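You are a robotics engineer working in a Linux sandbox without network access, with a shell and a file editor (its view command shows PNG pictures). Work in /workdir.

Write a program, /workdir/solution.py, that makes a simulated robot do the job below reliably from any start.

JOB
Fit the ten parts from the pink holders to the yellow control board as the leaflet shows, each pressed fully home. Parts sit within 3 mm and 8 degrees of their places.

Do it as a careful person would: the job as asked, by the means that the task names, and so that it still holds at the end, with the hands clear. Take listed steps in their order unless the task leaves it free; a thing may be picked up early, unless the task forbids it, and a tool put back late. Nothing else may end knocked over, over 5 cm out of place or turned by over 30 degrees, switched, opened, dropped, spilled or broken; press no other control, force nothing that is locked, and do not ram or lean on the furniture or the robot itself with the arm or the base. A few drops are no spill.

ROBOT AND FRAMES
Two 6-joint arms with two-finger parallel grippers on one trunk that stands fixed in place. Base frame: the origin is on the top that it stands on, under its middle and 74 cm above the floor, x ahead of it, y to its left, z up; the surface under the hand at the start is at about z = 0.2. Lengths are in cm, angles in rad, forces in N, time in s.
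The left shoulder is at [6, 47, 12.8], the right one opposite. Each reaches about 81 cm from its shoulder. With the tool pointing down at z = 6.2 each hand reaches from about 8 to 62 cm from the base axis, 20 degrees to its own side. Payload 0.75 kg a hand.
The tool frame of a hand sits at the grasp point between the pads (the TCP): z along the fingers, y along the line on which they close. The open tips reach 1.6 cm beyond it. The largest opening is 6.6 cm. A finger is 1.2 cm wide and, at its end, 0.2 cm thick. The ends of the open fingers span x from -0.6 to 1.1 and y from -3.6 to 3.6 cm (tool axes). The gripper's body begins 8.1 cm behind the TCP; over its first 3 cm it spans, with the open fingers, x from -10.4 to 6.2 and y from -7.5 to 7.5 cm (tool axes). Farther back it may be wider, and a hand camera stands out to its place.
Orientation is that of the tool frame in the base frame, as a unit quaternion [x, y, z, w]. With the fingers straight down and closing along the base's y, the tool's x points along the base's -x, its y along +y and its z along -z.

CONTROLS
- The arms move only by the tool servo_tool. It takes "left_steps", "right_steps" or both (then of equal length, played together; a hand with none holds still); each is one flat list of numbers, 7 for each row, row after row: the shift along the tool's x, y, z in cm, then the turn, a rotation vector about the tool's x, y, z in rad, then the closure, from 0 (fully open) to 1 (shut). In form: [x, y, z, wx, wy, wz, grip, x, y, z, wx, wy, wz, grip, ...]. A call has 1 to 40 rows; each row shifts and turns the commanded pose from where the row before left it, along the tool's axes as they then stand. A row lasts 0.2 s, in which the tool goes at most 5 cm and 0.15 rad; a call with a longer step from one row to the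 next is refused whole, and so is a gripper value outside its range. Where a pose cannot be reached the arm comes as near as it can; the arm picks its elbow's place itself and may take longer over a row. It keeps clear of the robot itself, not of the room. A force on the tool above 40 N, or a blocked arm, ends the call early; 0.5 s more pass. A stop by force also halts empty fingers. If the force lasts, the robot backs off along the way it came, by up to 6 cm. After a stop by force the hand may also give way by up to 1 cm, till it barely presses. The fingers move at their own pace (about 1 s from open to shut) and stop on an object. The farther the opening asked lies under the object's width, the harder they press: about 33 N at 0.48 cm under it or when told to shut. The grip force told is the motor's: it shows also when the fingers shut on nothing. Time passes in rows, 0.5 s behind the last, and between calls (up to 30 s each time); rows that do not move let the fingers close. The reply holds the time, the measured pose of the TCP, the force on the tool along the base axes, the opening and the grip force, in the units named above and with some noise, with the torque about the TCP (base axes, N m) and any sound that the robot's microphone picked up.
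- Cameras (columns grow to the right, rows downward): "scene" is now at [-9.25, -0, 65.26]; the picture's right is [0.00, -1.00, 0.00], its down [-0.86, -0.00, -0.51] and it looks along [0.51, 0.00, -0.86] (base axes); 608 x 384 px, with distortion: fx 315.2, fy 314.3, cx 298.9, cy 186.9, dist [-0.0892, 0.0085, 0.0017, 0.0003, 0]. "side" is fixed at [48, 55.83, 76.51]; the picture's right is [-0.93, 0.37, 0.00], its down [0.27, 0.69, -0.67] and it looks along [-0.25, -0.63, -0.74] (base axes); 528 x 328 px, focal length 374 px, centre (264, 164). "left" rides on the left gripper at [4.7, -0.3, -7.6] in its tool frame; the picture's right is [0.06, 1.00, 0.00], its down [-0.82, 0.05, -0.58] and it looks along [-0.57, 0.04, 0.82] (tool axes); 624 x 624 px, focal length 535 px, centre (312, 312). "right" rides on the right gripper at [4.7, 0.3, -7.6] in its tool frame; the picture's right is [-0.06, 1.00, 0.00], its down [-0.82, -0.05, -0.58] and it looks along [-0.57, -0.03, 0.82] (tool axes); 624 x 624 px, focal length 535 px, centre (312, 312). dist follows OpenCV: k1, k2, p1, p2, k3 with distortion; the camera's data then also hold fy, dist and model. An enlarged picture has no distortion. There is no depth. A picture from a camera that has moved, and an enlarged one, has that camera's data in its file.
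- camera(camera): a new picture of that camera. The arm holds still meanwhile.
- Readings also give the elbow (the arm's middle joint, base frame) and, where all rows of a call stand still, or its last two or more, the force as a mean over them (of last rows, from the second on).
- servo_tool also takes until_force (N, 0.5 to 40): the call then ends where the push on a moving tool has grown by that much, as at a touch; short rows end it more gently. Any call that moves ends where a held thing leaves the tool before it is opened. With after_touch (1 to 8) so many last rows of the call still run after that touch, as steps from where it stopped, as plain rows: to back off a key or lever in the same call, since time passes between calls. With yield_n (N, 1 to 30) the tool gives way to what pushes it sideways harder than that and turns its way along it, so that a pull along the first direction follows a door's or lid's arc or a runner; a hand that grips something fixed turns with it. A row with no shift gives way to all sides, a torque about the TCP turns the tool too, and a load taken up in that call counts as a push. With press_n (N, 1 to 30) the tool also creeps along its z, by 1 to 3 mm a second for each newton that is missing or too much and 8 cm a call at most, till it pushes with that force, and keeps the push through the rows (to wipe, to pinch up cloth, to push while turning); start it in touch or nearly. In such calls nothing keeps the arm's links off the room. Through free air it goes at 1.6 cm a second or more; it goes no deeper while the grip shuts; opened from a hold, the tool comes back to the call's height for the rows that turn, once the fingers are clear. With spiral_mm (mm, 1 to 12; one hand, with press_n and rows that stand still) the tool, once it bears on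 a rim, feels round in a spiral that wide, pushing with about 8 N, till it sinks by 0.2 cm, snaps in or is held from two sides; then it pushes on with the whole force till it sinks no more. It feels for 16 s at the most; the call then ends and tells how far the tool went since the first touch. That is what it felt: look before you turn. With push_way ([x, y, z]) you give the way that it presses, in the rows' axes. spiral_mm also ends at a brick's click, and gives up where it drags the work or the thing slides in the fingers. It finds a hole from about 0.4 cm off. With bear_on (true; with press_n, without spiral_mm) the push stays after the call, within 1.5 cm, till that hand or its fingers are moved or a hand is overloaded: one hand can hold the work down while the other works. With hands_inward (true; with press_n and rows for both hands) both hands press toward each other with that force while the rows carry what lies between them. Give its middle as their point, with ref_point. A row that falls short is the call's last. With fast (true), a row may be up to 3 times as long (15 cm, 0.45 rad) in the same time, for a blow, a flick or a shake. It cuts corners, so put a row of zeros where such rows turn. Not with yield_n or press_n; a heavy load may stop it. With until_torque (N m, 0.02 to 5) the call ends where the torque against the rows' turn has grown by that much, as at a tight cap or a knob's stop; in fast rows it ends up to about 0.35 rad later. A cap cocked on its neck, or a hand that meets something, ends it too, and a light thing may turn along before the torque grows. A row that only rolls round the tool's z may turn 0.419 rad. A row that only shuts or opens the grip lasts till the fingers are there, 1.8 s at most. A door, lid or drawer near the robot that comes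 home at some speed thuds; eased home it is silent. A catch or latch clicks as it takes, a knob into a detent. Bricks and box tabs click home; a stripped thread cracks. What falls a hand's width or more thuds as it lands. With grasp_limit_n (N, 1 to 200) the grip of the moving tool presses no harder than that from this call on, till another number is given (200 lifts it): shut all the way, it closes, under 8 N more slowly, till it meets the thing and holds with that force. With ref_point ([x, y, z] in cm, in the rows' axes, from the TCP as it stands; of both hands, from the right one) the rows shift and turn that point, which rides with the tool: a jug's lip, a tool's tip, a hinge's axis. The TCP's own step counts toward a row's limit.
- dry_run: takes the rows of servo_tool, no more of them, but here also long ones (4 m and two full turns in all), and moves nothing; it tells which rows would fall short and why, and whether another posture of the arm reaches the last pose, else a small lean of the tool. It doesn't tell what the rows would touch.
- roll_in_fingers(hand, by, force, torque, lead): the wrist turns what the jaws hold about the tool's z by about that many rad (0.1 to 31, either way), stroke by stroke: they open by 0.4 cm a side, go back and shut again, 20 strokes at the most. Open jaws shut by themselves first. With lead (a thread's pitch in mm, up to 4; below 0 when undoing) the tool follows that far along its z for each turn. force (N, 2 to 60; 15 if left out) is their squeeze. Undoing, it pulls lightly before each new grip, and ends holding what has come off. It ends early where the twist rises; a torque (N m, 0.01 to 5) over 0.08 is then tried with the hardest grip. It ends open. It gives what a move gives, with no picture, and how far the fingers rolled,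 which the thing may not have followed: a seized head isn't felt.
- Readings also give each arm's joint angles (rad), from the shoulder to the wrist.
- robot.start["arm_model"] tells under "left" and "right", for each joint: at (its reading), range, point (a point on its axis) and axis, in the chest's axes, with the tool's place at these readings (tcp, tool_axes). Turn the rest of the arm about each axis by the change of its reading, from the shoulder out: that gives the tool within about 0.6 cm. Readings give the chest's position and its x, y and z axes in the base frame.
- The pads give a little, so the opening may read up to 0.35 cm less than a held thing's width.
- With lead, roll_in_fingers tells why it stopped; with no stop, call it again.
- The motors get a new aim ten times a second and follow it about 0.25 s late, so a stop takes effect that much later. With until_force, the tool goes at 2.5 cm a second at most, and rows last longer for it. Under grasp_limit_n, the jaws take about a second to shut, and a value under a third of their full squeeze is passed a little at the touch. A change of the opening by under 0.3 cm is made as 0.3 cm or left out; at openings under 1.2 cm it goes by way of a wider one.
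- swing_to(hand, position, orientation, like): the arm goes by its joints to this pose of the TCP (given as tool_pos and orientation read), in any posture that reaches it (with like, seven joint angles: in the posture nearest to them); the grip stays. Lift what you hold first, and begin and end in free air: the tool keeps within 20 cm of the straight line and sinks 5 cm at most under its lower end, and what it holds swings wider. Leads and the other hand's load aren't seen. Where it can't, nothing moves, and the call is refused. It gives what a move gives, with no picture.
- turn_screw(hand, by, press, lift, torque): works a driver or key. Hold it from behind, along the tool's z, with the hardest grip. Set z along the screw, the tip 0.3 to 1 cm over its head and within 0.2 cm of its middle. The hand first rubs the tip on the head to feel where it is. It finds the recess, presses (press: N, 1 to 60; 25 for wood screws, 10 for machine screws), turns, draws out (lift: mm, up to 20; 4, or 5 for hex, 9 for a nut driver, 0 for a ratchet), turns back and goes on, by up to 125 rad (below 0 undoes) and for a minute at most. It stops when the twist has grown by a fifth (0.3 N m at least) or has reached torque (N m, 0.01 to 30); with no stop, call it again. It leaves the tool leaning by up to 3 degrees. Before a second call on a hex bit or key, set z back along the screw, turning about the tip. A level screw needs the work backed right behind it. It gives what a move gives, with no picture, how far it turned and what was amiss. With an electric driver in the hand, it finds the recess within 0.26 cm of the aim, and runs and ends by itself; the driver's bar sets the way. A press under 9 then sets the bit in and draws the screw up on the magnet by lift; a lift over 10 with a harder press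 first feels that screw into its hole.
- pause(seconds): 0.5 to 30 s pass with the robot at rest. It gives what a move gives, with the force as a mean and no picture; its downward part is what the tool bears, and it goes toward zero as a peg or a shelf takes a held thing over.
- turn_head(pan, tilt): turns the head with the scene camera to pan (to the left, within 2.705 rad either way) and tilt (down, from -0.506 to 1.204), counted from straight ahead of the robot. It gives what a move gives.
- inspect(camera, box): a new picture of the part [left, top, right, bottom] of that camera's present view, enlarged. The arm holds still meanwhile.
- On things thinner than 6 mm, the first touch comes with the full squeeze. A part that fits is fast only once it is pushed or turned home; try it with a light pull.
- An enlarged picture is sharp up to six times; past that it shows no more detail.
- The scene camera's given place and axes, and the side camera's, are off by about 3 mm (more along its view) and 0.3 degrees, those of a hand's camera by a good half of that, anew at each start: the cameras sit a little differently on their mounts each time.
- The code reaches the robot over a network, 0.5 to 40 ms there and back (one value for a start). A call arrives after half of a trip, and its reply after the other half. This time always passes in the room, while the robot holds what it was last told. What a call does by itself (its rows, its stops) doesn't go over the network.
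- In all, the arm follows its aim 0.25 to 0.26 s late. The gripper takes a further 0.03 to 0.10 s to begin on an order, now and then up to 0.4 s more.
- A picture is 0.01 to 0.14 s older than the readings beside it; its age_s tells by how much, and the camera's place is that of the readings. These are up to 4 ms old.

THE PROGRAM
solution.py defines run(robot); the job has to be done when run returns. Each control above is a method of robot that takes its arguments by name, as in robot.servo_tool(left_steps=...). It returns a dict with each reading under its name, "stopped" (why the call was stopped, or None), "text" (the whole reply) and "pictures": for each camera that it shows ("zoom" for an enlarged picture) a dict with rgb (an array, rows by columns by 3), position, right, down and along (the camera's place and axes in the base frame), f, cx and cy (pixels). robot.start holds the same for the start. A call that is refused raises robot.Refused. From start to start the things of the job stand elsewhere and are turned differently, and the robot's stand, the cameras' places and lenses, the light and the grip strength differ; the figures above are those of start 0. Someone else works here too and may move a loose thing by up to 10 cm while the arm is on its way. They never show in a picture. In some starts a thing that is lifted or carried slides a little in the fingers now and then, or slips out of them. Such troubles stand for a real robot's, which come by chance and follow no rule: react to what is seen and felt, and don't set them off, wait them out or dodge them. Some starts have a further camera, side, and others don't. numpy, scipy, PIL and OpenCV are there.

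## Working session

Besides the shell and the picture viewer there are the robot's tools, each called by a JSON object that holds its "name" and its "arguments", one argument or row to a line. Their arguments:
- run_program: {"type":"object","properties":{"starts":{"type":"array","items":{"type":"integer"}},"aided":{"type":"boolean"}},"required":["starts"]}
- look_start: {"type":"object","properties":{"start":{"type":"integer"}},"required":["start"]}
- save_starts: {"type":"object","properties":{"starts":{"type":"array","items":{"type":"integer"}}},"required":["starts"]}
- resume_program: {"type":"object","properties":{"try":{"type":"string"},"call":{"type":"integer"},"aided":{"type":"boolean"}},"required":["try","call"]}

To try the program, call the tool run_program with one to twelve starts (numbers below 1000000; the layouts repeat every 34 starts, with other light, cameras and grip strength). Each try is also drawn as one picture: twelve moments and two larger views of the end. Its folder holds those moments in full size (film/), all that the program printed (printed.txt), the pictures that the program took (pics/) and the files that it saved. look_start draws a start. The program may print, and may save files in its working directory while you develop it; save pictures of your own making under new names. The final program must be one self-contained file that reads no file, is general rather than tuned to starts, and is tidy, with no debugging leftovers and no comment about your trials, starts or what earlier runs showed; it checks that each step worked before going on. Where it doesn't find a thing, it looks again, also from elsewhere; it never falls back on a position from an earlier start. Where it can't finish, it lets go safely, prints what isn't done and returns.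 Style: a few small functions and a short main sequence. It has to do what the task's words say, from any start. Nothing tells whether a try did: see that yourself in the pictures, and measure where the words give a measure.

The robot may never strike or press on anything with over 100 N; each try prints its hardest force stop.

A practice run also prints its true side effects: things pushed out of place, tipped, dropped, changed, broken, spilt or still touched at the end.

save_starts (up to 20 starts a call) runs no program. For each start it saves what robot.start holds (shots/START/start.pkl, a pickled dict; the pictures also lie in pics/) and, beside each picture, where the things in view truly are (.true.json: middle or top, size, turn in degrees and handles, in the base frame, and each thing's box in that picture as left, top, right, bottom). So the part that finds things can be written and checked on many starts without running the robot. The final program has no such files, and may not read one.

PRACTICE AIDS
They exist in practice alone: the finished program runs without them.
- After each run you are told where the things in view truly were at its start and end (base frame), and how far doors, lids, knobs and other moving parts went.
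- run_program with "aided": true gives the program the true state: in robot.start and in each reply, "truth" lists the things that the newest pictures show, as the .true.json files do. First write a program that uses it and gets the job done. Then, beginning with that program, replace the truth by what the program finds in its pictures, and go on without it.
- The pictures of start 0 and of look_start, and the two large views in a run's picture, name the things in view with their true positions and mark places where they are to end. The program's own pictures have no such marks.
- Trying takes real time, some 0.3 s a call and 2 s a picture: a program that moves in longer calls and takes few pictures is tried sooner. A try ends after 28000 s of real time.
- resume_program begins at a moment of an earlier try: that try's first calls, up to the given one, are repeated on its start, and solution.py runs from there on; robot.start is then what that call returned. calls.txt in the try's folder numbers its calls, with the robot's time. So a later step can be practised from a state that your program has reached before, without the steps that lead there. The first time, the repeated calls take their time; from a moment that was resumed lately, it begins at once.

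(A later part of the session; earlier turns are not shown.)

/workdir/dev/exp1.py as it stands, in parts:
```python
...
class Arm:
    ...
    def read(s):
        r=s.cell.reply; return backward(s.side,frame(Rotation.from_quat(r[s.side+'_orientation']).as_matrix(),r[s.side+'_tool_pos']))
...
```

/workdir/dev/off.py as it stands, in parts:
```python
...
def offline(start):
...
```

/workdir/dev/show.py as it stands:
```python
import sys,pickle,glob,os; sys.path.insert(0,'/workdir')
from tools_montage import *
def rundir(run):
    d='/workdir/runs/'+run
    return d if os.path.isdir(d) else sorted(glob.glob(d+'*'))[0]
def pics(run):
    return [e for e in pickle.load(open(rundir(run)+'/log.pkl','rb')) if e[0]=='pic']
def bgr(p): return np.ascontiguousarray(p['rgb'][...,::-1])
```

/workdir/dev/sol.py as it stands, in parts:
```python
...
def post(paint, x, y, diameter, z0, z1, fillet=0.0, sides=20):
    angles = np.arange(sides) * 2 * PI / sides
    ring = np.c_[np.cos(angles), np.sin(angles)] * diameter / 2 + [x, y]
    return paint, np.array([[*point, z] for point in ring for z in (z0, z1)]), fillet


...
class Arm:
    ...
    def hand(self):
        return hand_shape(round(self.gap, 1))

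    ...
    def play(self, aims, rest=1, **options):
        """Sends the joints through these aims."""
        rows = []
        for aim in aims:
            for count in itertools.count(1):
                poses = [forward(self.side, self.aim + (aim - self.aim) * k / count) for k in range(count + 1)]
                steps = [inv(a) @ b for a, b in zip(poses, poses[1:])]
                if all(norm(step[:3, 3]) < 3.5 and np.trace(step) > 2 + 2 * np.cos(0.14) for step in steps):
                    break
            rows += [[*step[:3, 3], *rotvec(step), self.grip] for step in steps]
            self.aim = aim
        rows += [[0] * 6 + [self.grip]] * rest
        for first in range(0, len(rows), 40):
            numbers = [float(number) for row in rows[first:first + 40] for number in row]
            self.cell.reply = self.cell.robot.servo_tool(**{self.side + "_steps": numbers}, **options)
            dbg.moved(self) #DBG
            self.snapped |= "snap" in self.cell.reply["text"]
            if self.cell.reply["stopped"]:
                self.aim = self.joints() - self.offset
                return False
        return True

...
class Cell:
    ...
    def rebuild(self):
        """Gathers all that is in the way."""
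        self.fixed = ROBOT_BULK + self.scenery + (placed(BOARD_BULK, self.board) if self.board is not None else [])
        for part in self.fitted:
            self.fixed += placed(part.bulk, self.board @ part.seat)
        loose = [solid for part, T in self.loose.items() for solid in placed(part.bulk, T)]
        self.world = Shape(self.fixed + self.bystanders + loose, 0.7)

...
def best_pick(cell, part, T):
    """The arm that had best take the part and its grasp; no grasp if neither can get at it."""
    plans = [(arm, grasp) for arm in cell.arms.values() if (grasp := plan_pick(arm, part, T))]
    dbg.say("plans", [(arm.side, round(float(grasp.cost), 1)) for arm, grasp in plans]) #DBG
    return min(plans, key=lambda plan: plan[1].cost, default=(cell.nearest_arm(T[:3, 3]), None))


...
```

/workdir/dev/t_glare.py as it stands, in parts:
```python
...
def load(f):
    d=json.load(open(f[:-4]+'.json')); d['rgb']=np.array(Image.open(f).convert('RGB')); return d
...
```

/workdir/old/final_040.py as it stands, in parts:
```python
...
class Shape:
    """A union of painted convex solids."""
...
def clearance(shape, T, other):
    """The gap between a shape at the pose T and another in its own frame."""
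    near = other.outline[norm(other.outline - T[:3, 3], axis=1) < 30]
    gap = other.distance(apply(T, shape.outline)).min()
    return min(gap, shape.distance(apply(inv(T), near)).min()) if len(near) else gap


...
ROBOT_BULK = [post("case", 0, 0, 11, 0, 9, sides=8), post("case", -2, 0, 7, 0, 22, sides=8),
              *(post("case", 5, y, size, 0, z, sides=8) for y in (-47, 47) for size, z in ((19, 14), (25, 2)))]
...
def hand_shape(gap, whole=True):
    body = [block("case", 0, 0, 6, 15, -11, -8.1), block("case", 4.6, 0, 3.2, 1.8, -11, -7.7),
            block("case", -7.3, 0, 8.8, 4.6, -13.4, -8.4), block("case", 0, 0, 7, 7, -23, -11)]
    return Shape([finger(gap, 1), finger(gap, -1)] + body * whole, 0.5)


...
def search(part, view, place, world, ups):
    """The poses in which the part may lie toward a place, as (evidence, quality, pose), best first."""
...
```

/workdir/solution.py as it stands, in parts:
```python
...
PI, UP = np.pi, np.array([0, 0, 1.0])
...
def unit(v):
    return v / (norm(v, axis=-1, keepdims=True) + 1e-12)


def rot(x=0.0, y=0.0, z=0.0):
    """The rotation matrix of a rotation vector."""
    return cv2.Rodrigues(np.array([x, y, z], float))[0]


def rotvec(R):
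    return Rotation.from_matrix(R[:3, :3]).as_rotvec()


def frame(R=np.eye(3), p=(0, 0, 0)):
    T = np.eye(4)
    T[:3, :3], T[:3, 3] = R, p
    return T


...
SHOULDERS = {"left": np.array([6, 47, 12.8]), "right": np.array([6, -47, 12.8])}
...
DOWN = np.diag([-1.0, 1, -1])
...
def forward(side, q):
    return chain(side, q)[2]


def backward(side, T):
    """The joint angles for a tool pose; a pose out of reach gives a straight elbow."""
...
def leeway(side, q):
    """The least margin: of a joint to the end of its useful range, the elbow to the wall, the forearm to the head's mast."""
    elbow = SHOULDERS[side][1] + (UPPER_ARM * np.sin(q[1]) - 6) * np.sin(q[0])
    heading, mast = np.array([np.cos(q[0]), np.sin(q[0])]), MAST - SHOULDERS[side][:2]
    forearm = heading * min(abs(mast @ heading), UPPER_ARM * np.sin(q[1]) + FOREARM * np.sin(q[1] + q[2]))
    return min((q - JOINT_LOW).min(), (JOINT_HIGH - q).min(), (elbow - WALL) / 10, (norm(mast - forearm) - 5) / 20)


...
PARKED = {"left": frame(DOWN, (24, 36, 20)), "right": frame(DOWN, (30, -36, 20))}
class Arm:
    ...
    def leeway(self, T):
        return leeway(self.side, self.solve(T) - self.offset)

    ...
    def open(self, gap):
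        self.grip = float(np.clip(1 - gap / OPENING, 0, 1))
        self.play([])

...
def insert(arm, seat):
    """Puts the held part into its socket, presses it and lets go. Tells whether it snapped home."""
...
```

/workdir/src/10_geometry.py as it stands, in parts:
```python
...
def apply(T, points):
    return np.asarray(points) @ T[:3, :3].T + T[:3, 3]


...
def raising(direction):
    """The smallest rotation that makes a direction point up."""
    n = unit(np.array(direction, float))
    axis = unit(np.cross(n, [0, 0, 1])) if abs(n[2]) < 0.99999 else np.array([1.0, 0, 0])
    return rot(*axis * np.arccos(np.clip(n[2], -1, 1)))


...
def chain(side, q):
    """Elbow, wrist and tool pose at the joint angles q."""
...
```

```bash
cd /workdir; cat src/30_models.py; grep -rl "would meet the robot" runs/*/dbg.txt runs/*/joints.txt 2>/dev/null | head; sed -n 1,200p dev/dbg.py | grep -n "def moved" -A22
```

```text
# ---------------------------------------------------------------- the board, the parts and the hand

MAT, HOLDER_HEIGHT, BOARD_HEIGHT, OPENING, TIP = 0.2, 2.0, 2.56, 6.6, 1.6


def slot(x, y, dx, dy, z):
    return [block("rim", x, y, dx + 0.19, dy + 0.19, z - 0.01, z + 0.001), mark("hole", x, y, dx, dy, z)]


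def board_solids():
    """The board as it looks, with its origin in the middle of its top."""
    solids = [block("yellow", 0, 0, 13.6, 22, -0.16, 0)]
    for y in (7.8, 2.2):
        solids += [block("black", 4, y, 3, 3, 0, 1.3, 0.02)] + slot(4.8, y, 0.11, 0.64, 1.3)
        solids += slot(4, y + 0.8, 0.64, 0.11, 1.3) + slot(4, y - 0.8, 0.64, 0.11, 1.3) + slot(3.3, y, 0.64, 0.11, 1.3)
    for y, colour in ((7.8, "green"), (2.2, "red"), (-3.4, "orange")):
        solids += [block("black", -0.4, y, 1.1, 3.2, 0, 1.4, 0.02), mark(colour, -1.45, y - 1.2, 0.44, 0.94, 0)]
        solids += slot(-0.4, y + 0.82, 0.11, 0.82, 1.4) + slot(-0.4, y - 0.82, 0.11, 0.82, 1.4)
    for y, width, colour in ((7.6, 3.35, "mint"), (2.2, 2.6, "grey")):
        solids += [block(colour, -4.6, y, 1.8, width, 0, 1, 0.02), mark("deep" + colour, -4.75, y, 0.57, width - 0.6, 1),
                   mark("deep" + colour, -4.08, y + width / 2 - 0.55, 0.2, 0.32, 1)]
    solids += [block("white", -4.6, -4, 1.6, 4.6, 0, 1, 0.02), mark("grey", -4.6, -3.3, 0.64, 2.18, 1),
               mark("grey", -4.3, -5.7, 0.48, 0.48, 1), block("white", 4.2, -5.8, 0.9, 4.6, 0, 1.1, 0.02),
               mark("grey", 4.2, -5.1, 0.34, 2.48, 1.1), mark("grey", 4.2, -7.15, 0.34, 1.18, 1.1)]
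    return solids


BOARD = Shape(board_solids(), 0.2)
BOARD_BULK = [solid for solid in board_solids() if np.ptp(solid[1][:, 2]) > 0.5] + [
    block("yellow", 0, 0, 13.6, 22, -0.45, 0), block("plate", 0, 0, 15.6, 24, MAT - BOARD_HEIGHT, MAT + 0.4 - BOARD_HEIGHT),
    block("steel", -0.8, -8.8, 1.3, 1.3, 0, 0.7), block("steel", -0.8, -8.8, 0.6, 0.6, 0, 2.2),
    block("black", 5.7, 5, 0.8, 0.8, 0, 1.2), block("black", 3.6, -1.3, 2, 0.8, 0, 1.2),
    *(block("brass", x, y, 0.6, 0.6, -2, 0.2) for x in (-6.2, 6.2) for y in (-10.4, 10.4))]
ROBOT_BULK = [post("case", 0, 0, 11, 0, 9, sides=8), post("case", -2, 0, 7, 0, 22, sides=8),
              *(post("case", 5, y, size, 0, z, sides=8) for y in (-47, 47) for size, z in ((19, 14), (25, 2)))]


HOLDER = Shape([block("pink", 0, 0, 15.2, 10.8, 0.3, 1.8, 0.1), block("case", 0, 0, 15.6, 11.2, 0, 0.3)], 0.3)


def finger(gap, sign):
    sections = ((TIP, -0.35, 0.85, 0, 0.2), (-4.4, -2.2, 2.7, 0.3, 2.8), (-8, -2.2, 2.7, 0.5, 2.9))
    return "case", np.array([[x, sign * (gap / 2 + y), z] for z, x0, x1, y0, y1 in sections
                             for x in (x0, x1) for y in (y0, y1)]), 0.0


@functools.lru_cache(None)
def hand_shape(gap, whole=True):
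    body = [block("case", 0, 0, 6, 15, -11, -8.1), block("case", 4.6, 0, 3.2, 1.8, -11, -7.7),
            block("case", -7.3, 0, 8.8, 4.6, -13.4, -8.4), block("case", 0, 0, 7, 7, -23, -11)]
    return Shape([finger(gap, 1), finger(gap, -1)] + body * whole, 0.5)


class Part:
    """A part in the frame of its seat: the origin under the middle of its body, z up."""

    def __init__(self, name, solids, seat, lies, stands=(), twins=(), spins=1, sunk=0.0, bore=0.0):
        """lies, stands: the directions that point up when it rests firmly, or less so; twins: other poses that look
        nearly alike; spins: in how many ways it fits; sunk: its depth in a holder; bore: how far it goes onto a shaft."""
        self.name, self.seat, self.sunk = name, shift(*seat), sunk
        self.lies, self.rests = lies, [*lies, *stands]
        self.shape, self.twins = Shape(solids), [np.eye(4), *twins]
        self.spins, self.round = [turn(z=2 * PI * k / spins) for k in range(spins)], spins > 2
        low, high = self.shape.corners.min(0), self.shape.corners.max(0)
        self.body, self.middle = np.array([*(high - low)[:2], high[2]]), (low + high) / 2
        self.stroke, self.tip = bore or -low[2], np.array([0, 0, low[2]])
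        self.bulk = [solid for solid in solids if np.ptp(solid[1], axis=0).min() > 0.05]


FLAT = [(1, 0, 0), (-1, 0, 0)]
ON_END, UPRIGHT, UPSIDE_DOWN = [(0, 1, 0), (0, -1, 0)], [(0, 0, 1)], [(0, 0, -1)]
ASKEW = [up for up in itertools.product((-1, 0, 1), repeat=3) if np.abs(up).sum() > 1]


def fuse(colour, y):
    solids = [block(colour, 0, 0, 0.8, 2.86, 0, 2.1, 0.1), block(colour, 0, 0, 0.87, 2.9, 1.84, 2.14, 0.07),
              *(block("steel", 0, side, 0.09, 0.81, -1.25, 0) for side in (-0.82, 0.82))]
    return Part(f"{colour} fuse", solids, (-0.4, y, 1.4), FLAT[:1], ON_END[:1] + UPSIDE_DOWN, spins=2)


def relay(name, y):
    solids = [block("blue", 0, 0, 2.6, 2.6, 0, 2.5, 0.17), block("brass", 0.8, 0, 0.09, 0.62, -1.1, 0),
              *(block("brass", *place, 0.62, 0.09, -1.1, 0) for place in ((0, 0.8), (0, -0.8), (-0.7, 0))),
              mark("white", -0.9, 0, 0.4, 2.12, 2.5)]
    return Part(f"relay {name}", solids, (4, y, 1.3), FLAT + ON_END + UPSIDE_DOWN, UPRIGHT,
                [turn(z=k * PI / 2) for k in (1, 2, 3)])


def card():
    solids = [block("bar", 0, 0, 0.58, 5, 2.5, 3.3, 0.09), block("pcb", 0, 0, 0.15, 5, 0, 2.6),
              block("pcb", 0, 0.7, 0.15, 2.26, -0.8, 0), block("pcb", 0, -1.35, 0.15, 0.96, -0.8, 0),
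              block("gold", -0.07, 0.8, 0.02, 1.4, 0.5, 1.9), block("case", -0.13, 0.8, 0.12, 0.96, 0.72, 1.68),
              *(block("gold", -0.07, y, 0.02, 0.2, z, z + 0.34) for y in (-1.7, -1.2, -0.7) for z in (0.51, 1.43))]
    return Part("controller card", solids, (4.2, -5.8, 1.1), FLAT, UPRIGHT, [turn(z=PI)], sunk=0.8)


def plug(name, colour, poles, y):
    width = 0.75 * poles
    solids = [block(colour, 0, 0, 1.4, width, 0, 1.64, 0.08), block(colour, -0.15, 0, 0.54, width - 0.3, -0.8, 0, 0.02),
              block(colour, 0.52, width / 2 - 0.39, 0.17, 0.3, -0.8, 0, 0.02),
              *(post("screw", 0.095, 0.75 * (i + 0.5) - width / 2, 0.55, 1.63, 1.7, sides=10) for i in range(poles))]
    return Part(f"{name} plug", solids, (-4.6, y, 1), FLAT + UPSIDE_DOWN, ON_END + UPRIGHT, [turn(z=PI)])


def display():
    solids = [block("case", 0, 0, 2.2, 4.6, 0, 1.3, 0.04), mark("digit", 0, 0, 1.88, 4.26, 1.3),
              block("case", 0, 0.7, 0.42, 2, -0.8, 0), block("case", 0.31, -1.7, 0.28, 0.28, -0.8, 0),
              *(mark("white", -0.67, y, 0.17, 0.17, 1.303) for y in (0.7, -0.61, -1.92))]
    tilted = [(0.64, 0, 0.77), (-0.64, 0, 0.77)]
    return Part("display", solids, (-4.6, -4, 1), FLAT + UPSIDE_DOWN + tilted, ON_END + UPRIGHT, [turn(z=PI)])


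def knob():
    body = np.vstack([post("case", 0, 0, 2.01, 0, 1.41)[1], post("case", 0, 0, 1.72, 1, 1.6)[1]])
    solids = [("case", body, 0.0), post("hole", 0, 0, 0.65, -0.003, 0.01, sides=10)]
    return Part("knob", solids, (-0.8, -8.8, 1.14), FLAT[:1] + UPRIGHT + UPSIDE_DOWN, (), [shift(z=1.6) @ turn(x=PI)],
                spins=12, bore=1.05)


def parts_in_order():
    return [fuse("green", 7.8), fuse("red", 2.2), fuse("orange", -3.4), relay("K1", 7.8), relay("K2", 2.2), card(),
            plug("green", "mint", 4, 7.6), plug("grey", "grey", 3, 2.2), display(), knob()]


13:def moved(arm):
14-    r=arm.cell.reply; state['t']=r['time_s']; state['move']=state['calls']
15-    head=r['text'].split('time_s')[0].strip()
16-    extra=[l for l in r['text'].splitlines() if not l.startswith(('time_s','left','right','chest','head pan','stops so far','stopped in'))]
17-    if SAVE: open('joints.txt','a').write(' '.join(map(str,[state['calls'],int(arm.side=='left'),*arm.aim,*(arm.joints()-arm.offset),*r[arm.side+'_contact_force'],*r[arm.side+'_ft_torque']]))+'\n')
18-    if r['stopped'] or extra: say('REPLY',arm.side,r['stopped'],extra)
19-def shot(view,picture,reply,arm):
20-    state['pic']+=1; view.rgb=picture['rgb']; view.id=state['calls']; view.picture=picture; view.arm=arm
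21-    view.truth=reply.get('truth')
22-def draw(tag,view,things,*a):
23-    say(f'#{state["n"]}',tag,*a)
24-    if not ON: return
25-    import __main__
26-    from sol import visible_edges,apply
27-    shape,T=things[0]; u=view.pixels(apply(T,shape.corners)); lo,hi=u.min(0),u.max(0)
28-    c=(lo+hi)/2; half=max((hi-lo).max()*.75,40)
29-    if half>250: c,half=view.size/2,max(view.size)/2
30-    S=400; k=S/2/half; M=np.array([[k,0,S/2-k*c[0]],[0,k,S/2-k*c[1]]])
31-    img=cv2.warpAffine(np.clip(view.image[...,::-1]*1.15,0,255).astype('u1'),M,(S,S),flags=cv2.INTER_LINEAR)
32-    for (shape,T),col in zip(things,((255,0,255),(255,255,0),(0,255,255))):
33-        for p in view.pixels(apply(T,visible_edges(shape,T,view)[0]))@M[:,:2].T+M[:,2]: cv2.circle(img,tuple(np.round(p*8).astype(int)),5,col,-1,cv2.LINE_AA,3)
34-    lab=f'{state["n"]} {tag} '+' '.join(fmt(x) for x in a[:2])
35-    cv2.putText(img,lab,(3,14),0,.45,(0,0,0),3); cv2.putText(img,lab,(3,14),0,.45,(0,255,255),1)
```

```bash
cd /workdir
cat src/20_solids.py | sed -n 1,101p | grep -n "def clearance" -A14; cat build.py
cat > dev/p_dry.py <<'EOF'
import sys, pickle, re
sys.path.insert(0, "/workdir/old")
import numpy as np
from final_040 import *
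def run(robot):
    rng = np.random.default_rng(1)
    out = []
    for side in ("right", "left"):
        q0 = backward(side, PARKED[side])
        T0 = forward(side, q0)
        robot.swing_to(hand=side, position=T0[:3, 3].tolist(), orientation=Rotation.from_matrix(T0[:3, :3]).as_quat().tolist())
        sign = np.sign(SHOULDERS[side][1])
        n = 0
        while n < (260 if side == "right" else 100):
            centre = SHOULDERS[side][:2] if rng.random() < 0.6 else np.array([0, 0.0])
            az = -sign * rng.uniform(-0.1, 1.5) if centre[1] else rng.uniform(-1.5, 1.5)
            out_ = np.array([np.cos(az), np.sin(az), 0])
            lean = rng.uniform(0, 0.85) * unit(rng.normal(size=2))
            R = rot(*lean) @ rot(z=rng.uniform(-PI, PI)) @ DOWN
            z = rng.choice([1.8, 2.5, 4, 7, 10])
            poses = [frame(R, np.r_[centre, z] + out_ * r) for r in np.arange(30, 7, -0.75)]
            qs = [backward(side, T) for T in poses]
            ok = [leeway(side, q) > 0.02 for q in qs]
            if not ok[0]: continue
            k = ok.index(False) if False in ok else len(ok)
            if k < 12 or np.abs(np.diff(qs[:k], axis=0)).max() > 0.3: continue
            path = [forward(side, q0 + (qs[0] - q0) * i / 8) for i in range(8)] + poses[:k]
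            rows = []
            for a, b in zip(path, path[1:]):
                s = inv(a) @ b
                rows += [*s[:3, 3], *rotvec(s), 0.2]
            try:
                r = robot.dry_run(**{side + "_steps": [float(x) for x in rows]})
            except robot.Refused as e:
                print("refused", e); n += 1; continue
            if n < 4: print(side, len(path) - 1, r["text"])
            out.append((side, path[1:], r["text"]))
            n += 1
    pickle.dump(out, open("dry.pkl", "wb"))
EOF
cp dev/p_dry.py solution.py
```

```text
95:def clearance(shape, T, other):
96-    """The gap between a shape at the pose T and another in its own frame."""
97-    near = other.outline[norm(other.outline - T[:3, 3], axis=1) < 30]
98-    gap = other.distance(apply(T, shape.outline)).min()
99-    return min(gap, shape.distance(apply(inv(T), near)).min()) if len(near) else gap
100-
101-
import glob,sys,re
src=''.join(open(f).read() for f in sorted(glob.glob('/workdir/src/*.py')))
if 'final' in sys.argv:
    src=''.join(l for l in src.splitlines(True) if '#DBG' not in l)
    open('/workdir/solution.py','w').write(src.rstrip()+'\n')
else:
    open('/workdir/dev/sol.py','w').write(src)
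    open('/workdir/solution.py','w').write(src+''.join(open(f'/workdir/dev/{a}.py').read() for a in sys.argv[1:]))
```

{"name": "resume_program", "arguments": {
  "try": "040_start116",
  "call": 1
}}

```text
start 116: the program ran to its end; ended at 7 s after 362 calls; force stops 0; side effects: none; picture: runs/042_start116/film.png
truly, at the start (base frame, cm): blue plug-in relay middle [40.0, 6.3, 1.5], turned 113.0 degrees; blue plug-in relay middle [38.8, -11.0, 1.5], turned -77.0 degrees; green controller card middle [37.2, -21.7, 3.2], turned -77.0 degrees; green blade fuse middle [42.1, 20.0, 0.6], turned -173.0 degrees; red blade fuse middle [16.8, -22.9, 0.5], turned -88.0 degrees; orange blade fuse middle [9.3, 14.2, 0.4], turned -110.0 degrees; green terminal plug middle [15.2, 3.3, 0.7], turned -167.0 degrees; grey terminal plug middle [36.7, 7.6, 1.4], turned 114.0 degrees; red display module middle [20.2, -32.9, 1.1], turned 38.0 degrees; black knob middle [15.0, -10.4, 1.0], turned -87.0 degrees; transformer leaflet middle [53.8, 55.0, 13.4], turned -90.0 degrees; steel clamp yoke middle [32.4, 55.0, 0.7], turned -88.0 degrees; ferrite bar middle [30.4, 41.0, 0.7], turned -94.0 degrees; copper secondary coil middle [21.6, 41.0, 1.2], turned -86.0 degrees; transformer foot plate middle [22.9, 55.0, 4.2], turned -90.0 degrees; brass thumb nut middle [23.4, 32.2, 0.9], turned 90.0 degrees
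truly, at the end (base frame, cm): blue plug-in relay middle [40.0, 6.3, 1.5], turned 113.0 degrees; blue plug-in relay middle [38.8, -11.0, 1.5], turned -77.0 degrees; green controller card middle [37.2, -21.7, 3.2], turned -77.0 degrees; green blade fuse middle [42.1, 20.0, 0.6], turned -173.0 degrees; red blade fuse middle [16.8, -22.9, 0.5], turned -88.0 degrees; orange blade fuse middle [9.3, 14.2, 0.4], turned -110.0 degrees; green terminal plug middle [15.2, 3.3, 0.7], turned -167.0 degrees; grey terminal plug middle [36.7, 7.6, 1.4], turned 114.0 degrees; red display module middle [20.2, -32.9, 1.1], turned 38.0 degrees; black knob middle [15.0, -10.4, 1.0], turned -87.0 degrees; brass thumb nut middle [23.4, 32.2, 0.9], turned 90.0 degrees; copper secondary coil middle [21.6, 41.0, 1.2], turned -86.0 degrees; ferrite bar middle [30.4, 41.0, 0.7], turned -94.0 degrees; pink parts holder middle [32.0, -23.0, 1.4], turned -77.0 degrees; pink parts holder middle [28.4, 19.5, 1.1], turned -90.0 degrees; transformer foot plate middle [22.9, 55.0, 4.2], turned -90.0 degrees
right 22 every row is in reach
right 37 right hand would fall short: row 33, 34, 35, 36, 37 (row 33: the arm would meet the robot's body; short by 0.7 cm and 0.0 rad; no clear posture reaches the last pose from here)
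right 38 right hand would fall short: row 33, 34, 35, 36, 37, 38 (row 33: the arm would meet the robot's body; short by 0.8 cm and 0.0 rad; no clear posture reaches the last pose from here)
right 38 right hand would fall short: row 29, 30, 31, 32, 33, 34, 35, 36, 37, 38 (row 29: the arm would meet the robot's body; short by 0.6 cm and 0.0 rad; no clear posture reaches the last pose from here)
left 38 left hand would fall short: row 25, 26, 27, 28, 29, 30, 31, 32, 33, 34, 35, 36, 37, 38 (row 25: the arm would meet the robot's body; short by 0.8 cm and 0.0 rad; no clear posture reaches the last pose from here)
left 38 left hand would fall short: row 38 (row 38: the arm would meet the robot's body; short by 0.4 cm and 0.0 rad; no clear posture reaches the last pose from here; it does with the tool turned by [0.157, 0.209, -0.017] rad about the base axes)
left 38 left hand would fall short: row 28, 29, 30, 31, 32, 33, 34, 35, 36, 37, 38 (row 28: the arm would meet the robot's body; short by 0.4 cm and 0.0 rad; no clear posture reaches the last pose from here)
left 38 left hand would fall short: row 25, 26, 27, 28, 29, 30, 31, 32, 33, 34, 35, 36, 37, 38 (row 25: the arm would meet the robot's body; short by 0.7 cm and 0.0 rad; no clear posture reaches the last pose from here)
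```

```bash
cd /workdir; cp old/final_040.py solution.py; ls runs | tail -2
```

```text
041_start116
042_start116
```

```bash
cd /workdir; cp runs/042_start116/dry.pkl data/dry.pkl; cat > dev/t_dry.py <<'EOF'
import sys, pickle, re
sys.path.insert(0, "/workdir/old")
from final_040 import *
np.set_printoptions(precision=1, suppress=True, linewidth=160)
data = pickle.load(open("/workdir/data/dry.pkl", "rb"))
W = Shape(ROBOT_BULK, 0.7); hand = hand_shape(5.3)
rows = []
for side, path, text in data:
    m = re.search(r"\(row (\d+): ([^;]*); short by ([\d.]+) cm and ([\d.]+)", text)
    if not m:
        rows.append((side, "ok", path[-1], 0)); continue
    k = int(m.group(1))
    rows.append((side, m.group(2), path[k - 1], k))
import collections
print(collections.Counter((r[0], r[1]) for r in rows))
for kind in ("arm", "mast"):
    sel = [r for r in rows if "body" in r[1] and (abs(r[2][1, 3]) > 24) == (kind == "arm") and r[3] > 8]
    c = np.array([clearance(hand, r[2], W) for r in sel])
    print(kind, len(c), np.percentile(c, [0, 10, 25, 50, 75, 90, 95, 100]))
    for r, g in sorted(zip(sel, c), key=lambda x: -x[1])[:14]:
        T = r[2]; q = backward(r[0], T)
        print("  ", r[0], r[3], "gap %.1f" % g, T[:3, 3], "z", T[:3, 2], "x", T[:3, 0], "q", q)
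print("early", [(r[0], r[3], r[1]) for r in rows if 0 < r[3] <= 8])
EOF
python3 dev/t_dry.py
```

```text
Counter({('right', "the arm would meet the robot's body"): 199, ('left', "the arm would meet the robot's body"): 88, ('right', 'ok'): 61, ('left', 'ok'): 12})
arm 226 [-4.4 -2.1 -0.7  0.5  1.   1.6  1.9  3.5]
   right 28 gap 3.5 [ 19.5 -40.5   7. ] z [-0.5 -0.5 -0.7] x [-0.5  0.8 -0.3] q [ 0.6  0.3  2.1 -0.1  1.6  1.8]
   right 29 gap 3.3 [ 20.1 -44.7   7. ] z [-0.6 -0.  -0.8] x [ 0.4  0.9 -0.3] q [0.1 0.1 2.2 0.  1.5 2.2]
   left 28 gap 2.7 [17.7 37.6  7. ] z [-0.6 -0.2 -0.7] x [ 0.6  0.4 -0.7] q [-0.2  0.1  2.2 -0.3  1.4  2.6]
   right 29 gap 2.5 [ 15.8 -36.6   7. ] z [-0.5 -0.  -0.9] x [ 0.9 -0.1 -0.5] q [ 0.5 -0.   2.3  0.2  1.4 -2.7]
   right 23 gap 2.5 [ 20.2 -34.7   1.8] z [-0.3  0.5 -0.8] x [ 0.6 -0.5 -0.6] q [ 0.1  0.2  2.4  0.7  1.  -2.8]
   right 30 gap 2.3 [ 13.8 -36.    7. ] z [ 0.1 -0.7 -0.7] x [-0.   0.7 -0.7] q [ 1.3  0.1  2.2 -0.2  1.5  2.9]
   right 25 gap 2.1 [ 18.7 -35.4   4. ] z [-0.3  0.3 -0.9] x [-0.8  0.3  0.4] q [ 0.3 -0.   2.4  0.4  1.1  0.4]
   right 28 gap 2.0 [ 17.7 -37.6   4. ] z [-0.4 -0.3 -0.8] x [-0.7  0.7  0.1] q [0.6 0.2 2.2 0.  1.3 1.4]
   left 25 gap 2.0 [23.2 47.5  4. ] z [ 0.1 -0.6 -0.8] x [-0.5 -0.7  0.5] q [ 0.7  0.   2.4 -0.6  1.1 -0.1]
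   right 27 gap 1.9 [ 19.7 -39.3   2.5] z [-0.4  0.5 -0.8] x [-0.5 -0.8 -0.3] q [-0.1  0.2  2.4  0.5  1.2 -1.6]
   right 31 gap 1.9 [ 18.7 -45.5   7. ] z [-0.2  0.1 -1. ] x [ 0.8  0.5 -0.1] q [-0.1 -0.2  2.4  0.1  1.3  2.5]
   left 29 gap 1.9 [20.2 48.1  2.5] z [-0.1  0.7 -0.7] x [-1.  -0.3 -0.1] q [-0.6  0.2  2.4  0.5  1.2 -1.3]
   left 27 gap 1.8 [21.1 42.7  4. ] z [-0.   0.6 -0.8] x [0.3 0.8 0.6] q [-0.8  0.1  2.3  0.4  1.2  0.8]
   right 30 gap 1.8 [  8.8 -33.8   7. ] z [-0.3 -0.6 -0.8] x [-0.7  0.7 -0.2] q [1.2 0.1 2.2 0.1 1.5 2.1]
mast 59 [-2.9 -2.6 -1.7 -1.2 -0.9 -0.5 -0.4  0.5]
   left 15 gap 0.5 [12.2 23.   2.5] z [-0.2 -0.4 -0.9] x [ 0.1 -0.9  0.4] q [-1.  -0.   2.5 -0.8  0.5 -2. ]
   right 36 gap -0.3 [8.8 1.9 1.8] z [ 0.1 -0.1 -1. ] x [-1.  -0.1 -0.1] q [ 1.6  0.8  1.1 -0.1  1.2  1.5]
   right 38 gap -0.3 [ 7.1 -2.4  4. ] z [-0.7 -0.  -0.7] x [-0.7 -0.1  0.7] q [1.2 0.8 1.3 0.8 1.4 0.8]
   right 25 gap -0.4 [17.2  1.3  4. ] z [ 0.6  0.3 -0.7] x [0.6 0.4 0.7] q [ 1.6  0.7  1.6 -1.1  0.8 -1.3]
   right 34 gap -0.4 [ 9.1 -5.2  2.5] z [ 0.2 -0.2 -1. ] x [-1.   0.1 -0.2] q [ 1.6  0.7  1.4 -0.2  1.3  1.7]
   right 36 gap -0.5 [ 8.7 -2.2  4. ] z [-0.2  0.1 -1. ] x [ 0.2 -1.  -0.1] q [ 1.4  0.6  1.5  0.3  1.  -0.5]
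   right 37 gap -0.5 [ 5.3 -6.3  1.8] z [-0.3  0.3 -0.9] x [-0.4 -0.9 -0.1] q [ 1.4  0.5  1.8  0.6  0.7 -0.2]
   right 34 gap -0.6 [ 4.4 -9.6  1.8] z [ 0. -0. -1.] x [-0.6 -0.8 -0. ] q [ 1.6  0.5  1.8 -0.1  0.9  0.7]
   right 36 gap -0.6 [ 8.2 -3.8  1.8] z [-0.3 -0.4 -0.8] x [-0.8 -0.4  0.5] q [1.4 0.9 1.  0.3 1.7 0.8]
   right 35 gap -0.6 [ 6.8 -7.   4. ] z [ 0.7  0.2 -0.7] x [-0.3  1.  -0. ] q [ 1.9  0.6  1.7 -0.9  1.1 -2.6]
   right 31 gap -0.6 [  5.8 -11.4   4. ] z [-0.  -0.4 -0.9] x [-0.8 -0.6  0.3] q [1.6 0.6 1.5 0.  1.4 0.9]
   left 34 gap -0.7 [ 0.9 10.5  1.8] z [ 0.3  0.  -1. ] x [ 1.  -0.   0.3] q [-1.9  0.5  1.7  0.3  1.   1.1]
   right 34 gap -0.8 [ 9.6 -4.3  2.5] z [ 0.1 -0.  -1. ] x [-0.2 -1.   0. ] q [ 1.5  0.6  1.5 -0.1  1.1  0.2]
   right 32 gap -0.8 [11.5 -3.5  7. ] z [ 0.6  0.3 -0.8] x [0.5 0.6 0.6] q [ 1.7  0.5  1.7 -0.9  0.9 -1.7]
early [('right', 8, "the arm would meet the robot's body"), ('left', 7, "the arm would meet the robot's body")]
```

```bash
cd /workdir; sed -n 1,94p src/20_solids.py | grep -n "def post" -A8; cat >> dev/t_dry.py <<'EOF'
sel = [r for r in rows if "body" in r[1] and abs(r[2][1, 3]) > 24 and r[3] > 8]
pts = np.array([apply(r[2], hand.outline) * [1, -np.sign(r[2][1, 3]), 1] for r in sel])
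qs = np.array([backward(r[0], r[2]) for r in sel])
el = np.array([chain(r[0], q)[0] * [1, -np.sign(r[2][1, 3]), 1] for r, q in zip(sel, qs)])
S = SHOULDERS["right"]
def gaps(v):
    x, r, h, r2, h2, ru = v
    d = norm(pts[..., :2] - [x, -47], axis=2)
    def cyl(r, h):
        a, b = d - r, pts[..., 2] - h
        return np.where((a > 0) & (b > 0), np.hypot(a, b), np.maximum(a, b)).min(1)
    u = unit(el - S)[:, None]
    t = np.clip(((pts - S) * u).sum(2), 0, 30)
    up = norm(pts - S - t[..., None] * u, axis=2).min(1) - ru
    return np.array([cyl(r, h), cyl(r2, h2), up])
for v0 in ([5, 9.5, 14, 12.5, 2, 3], [6, 8, 17, 12.5, 5, 5], [6, 11, 10, 12.5, 3, 6]):
    s = least_squares(lambda v: gaps(v).min(0), v0, loss="soft_l1", diff_step=0.01)
    g = gaps(s.x)
    print(s.x, np.percentile(g.min(0), [0, 5, 25, 50, 75, 95, 100]), np.bincount(g.argmin(0)))
EOF
python3 dev/t_dry.py | tail -3
```

```text
20:def post(paint, x, y, diameter, z0, z1, fillet=0.0, sides=20):
21-    angles = np.arange(sides) * 2 * PI / sides
22-    ring = np.c_[np.cos(angles), np.sin(angles)] * diameter / 2 + [x, y]
23-    return paint, np.array([[*point, z] for point in ring for z in (z0, z1)]), fillet
24-
25-
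26-def placed(solids, T):
27-    return [(paint, apply(T, corners), fillet) for paint, corners, fillet in solids]
28-
[ 6.7 10.4  8.6 10.2  2.   1.3] [-1.6 -1.  -0.3 -0.   0.4  0.8  1.5] [224   0   2]
[ 6.7  5.  10.7 10.4  8.1  2.1] [-1.7 -1.  -0.4  0.   0.4  0.8  1.5] [ 12 209   5]
[ 6.7 10.4  8.6 10.1  2.  -2.8] [-1.6 -1.1 -0.4 -0.   0.4  0.9  1.8] [226]
```

```bash
cd /workdir; cp -r src old/src_040 2>/dev/null; python3 - <<'EOF'
import re
def sub(f, a, b):
    s = open(f).read(); assert s.count(a) == 1, (f, a, s.count(a)); open(f, "w").write(s.replace(a, b))
sub("src/30_models.py", '''*(post("case", 5, y, size, 0, z, sides=8) for y in (-47, 47) for size, z in ((19, 14), (25, 2)))]''',
    '''*(post("case", x, y, size, 0, z, sides=12) for y in (-47, 47) for x, size, z in ((5, 18, 14), (6.5, 22.6, 9.6), (5, 24, 2)))]''')
sub("src/50_arm.py", '''            if self.cell.reply["stopped"]:
                self.aim''', '''            if self.cell.reply["stopped"] or "out of reach" in self.cell.reply["text"]:
                self.aim''')
sub("dev/dbg.py", '''if not l.startswith(('time_s','left','right','chest','head pan','stops so far','stopped in'))]''',
    '''if not l.startswith(('time_s','left_','right_','chest','head pan','stops so far','stopped in')) and 'joints allow' not in l]''')
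EOF
python3 build.py; cp old/final_040.py solution.py
cat > dev/t_dry2.py <<'EOF'
import sys, pickle, re, time
sys.path.insert(0, "/workdir/dev")
import sol
from sol import *
np.set_printoptions(precision=1, suppress=True, linewidth=160)
data = pickle.load(open("/workdir/data/dry.pkl", "rb"))
W = Shape(ROBOT_BULK, 0.7); hand = hand_shape(5.3); c = []
for side, path, text in data:
    m = re.search(r"\(row (\d+): ([^;]*); short", text)
    if m and int(m.group(1)) > 8 and abs(path[int(m.group(1)) - 1][1, 3]) > 24:
        c.append(clearance(hand, path[int(m.group(1)) - 1], W))
print(np.percentile(c, [0, 10, 25, 50, 75, 90, 95, 100]), len(W.outline))
T = frame(Rotation.from_quat([0.904, -0.414, -0.102, -0.031]).as_matrix(), [20.17, -42.57, 6.99])
print("116 pose", clearance(hand_shape(6.0), T, W))
EOF
python3 dev/t_dry2.py; cat dev/off.py; ls data | head -40
```

```text
[-4.3 -2.1 -1.4 -0.9 -0.4 -0.1  0.1  0.5] 2560
116 pose -0.84612083
"""offline cell from tiles.pkl"""
import sys,time,glob,pickle; sys.path.insert(0,'/workdir/dev')
import dbg; dbg.SAVE=False; dbg.ON=False
from show import montage
from sol import *
import sol
def unpack(p): return dict(p,rgb=cv2.imdecode(p['jpg'],1))
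def paths():
    ps={}
    for p in sorted(glob.glob('/workdir/runs/*/tiles.pkl')+glob.glob('/workdir/data/*/tiles.pkl')): ps[int(p.split('_start')[1].split('/')[0])]=p
    return ps
def offline(start):
    log=pickle.load(open(paths()[start],'rb'))
    class R: start=log['start']
    cell=Cell(R,parts_in_order()); cell.reply=log['reply']
    cell.board,cell.correction,cell.gain,cell.overview=log['board'],log['correction'],log['gain'],log['overview']
    def mk(p):
        p=unpack(p); v=View(p,cell.correction@camera_pose(p),cell.gain); v.picture=p; v.rgb=p['rgb']; v.truth=log['truth']; v.arm=None; v.id=0; return v
    tiles=[mk(p) for p in log['tiles']]; fine=[mk(p) for p in log['fine']]
    cell.photograph=lambda: tiles
    def view(target,zoom):
        import copy
        v=copy.copy(max(fine+tiles,key=lambda v:min(np.min(np.minimum(v.pixels(target),v.size-v.pixels(target)))/v.scale(target),3.5)+v.f/1000))
        v.blockers=[]; return v
    cell.view=view; cell.truth=log['truth']; cell.tiles=tiles; cell.rebuild()
    return cell
def truths(cell,part): return [np.array(t['centre'])+[.25,.1,-.15] for t in cell.truth if dbg.KEY[part.name] in t['name'] and t['centre'][1]<31]
d_start46
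d_start47
d_start48
d_start49
d_start50
d_start51
d_start52
d_start53
d_start54
d_start55
d_start56
d_start57
d_start58
d_start59
d_start60
d_start61
d_start62
d_start63
d_start64
d_start65
d_start66
d_start67
d_start85
d_start88
dry.pkl
```

```bash
cd /workdir; cat > dev/t_base.py <<'EOF'
from off import *
import multiprocessing as mp
dbg.say = lambda *a: None
OLD = [post("case", 0, 0, 11, 0, 9, sides=8), post("case", -2, 0, 7, 0, 22, sides=8), *(post("case", 5, y, size, 0, z, sides=8) for y in (-47, 47) for size, z in ((19, 14), (25, 2)))]
NEW = list(sol.ROBOT_BULK)
def job(a):
    r, seed = a
    rng = np.random.default_rng(seed)
    cell = offline(46); cell.loose = {}; cell.scenery = []; cell.bystanders = []
    part = cell.parts[[0, 3, 6, 8, 9, 7][seed % 6]]
    az = rng.uniform(0.1, 1.4)
    R = rot(z=rng.uniform(-PI, PI)) @ raising(part.lies[rng.integers(len(part.lies))])
    T = frame(R); T[:2, 3] = np.array([6, -47]) + r * np.array([np.cos(az), np.sin(az)]) - (R @ part.middle)[:2]
    T[2, 3] = -apply(frame(R), part.shape.corners)[:, 2].min() + 0.1
    res = []
    for bulk in (OLD, NEW):
        sol.ROBOT_BULK = bulk; cell.rebuild()
        arm, g = best_pick(cell, part, T)
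        res.append(round(float(g.cost), 1) if g else None)
    return r, part.name, res
if __name__ == "__main__":
    with mp.Pool(4) as p:
        out = p.map(job, [(r, s) for r in (14, 15.5, 17, 19) for s in range(12)])
    for r in (14, 15.5, 17, 19):
        print(r, [o[2] for o in out if o[0] == r])
EOF
cd dev; time python3 t_base.py; nproc
```

```text
14 [[9.8, 10.0], [8.4, 8.0], [5.9, 7.0], [10.2, 11.4], [9.4, 9.4], [9.1, 9.1], [7.9, 7.9], [9.4, 9.4], [7.0, 6.7], [9.1, 9.1], [9.4, 9.4], [6.1, 8.4]]
15.5 [[5.6, 5.6], [8.8, 8.8], [3.3, 7.0], [9.1, 10.8], [9.4, 9.4], [9.0, 9.0], [7.9, 7.9], [7.8, 9.4], [5.7, 5.1], [8.9, 8.9], [9.4, 9.4], [5.7, 6.4]]
17 [[5.3, 5.3], [6.1, 6.1], [2.7, 3.2], [4.4, 9.1], [9.4, 9.4], [8.9, 8.9], [3.7, 7.9], [9.4, 9.4], [5.0, 3.4], [8.9, 8.9], [9.4, 9.4], [5.7, 6.4]]
19 [[5.3, 5.3], [5.7, 5.7], [2.2, 2.3], [3.9, 4.1], [9.4, 9.4], [8.9, 8.9], [3.7, 5.8], [9.0, 9.0], [2.6, 2.6], [8.9, 8.9], [9.4, 9.4], [5.7, 5.7]]
2
real	2m22.911s
user	4m36.647s
sys	0m2.472s
```

```bash
cd /workdir; rm -rf runs/040*/pics runs/041*/pics runs/042*/pics; ls dev/FORCE_ROOM dev/resume.txt 2>&1; python3 build.py; df -h /workdir | tail -1
```

```text
ls: cannot access 'dev/FORCE_ROOM': No such file or directory
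dev/resume.txt
/dev/vda        252G   16G   66G  19% /
```

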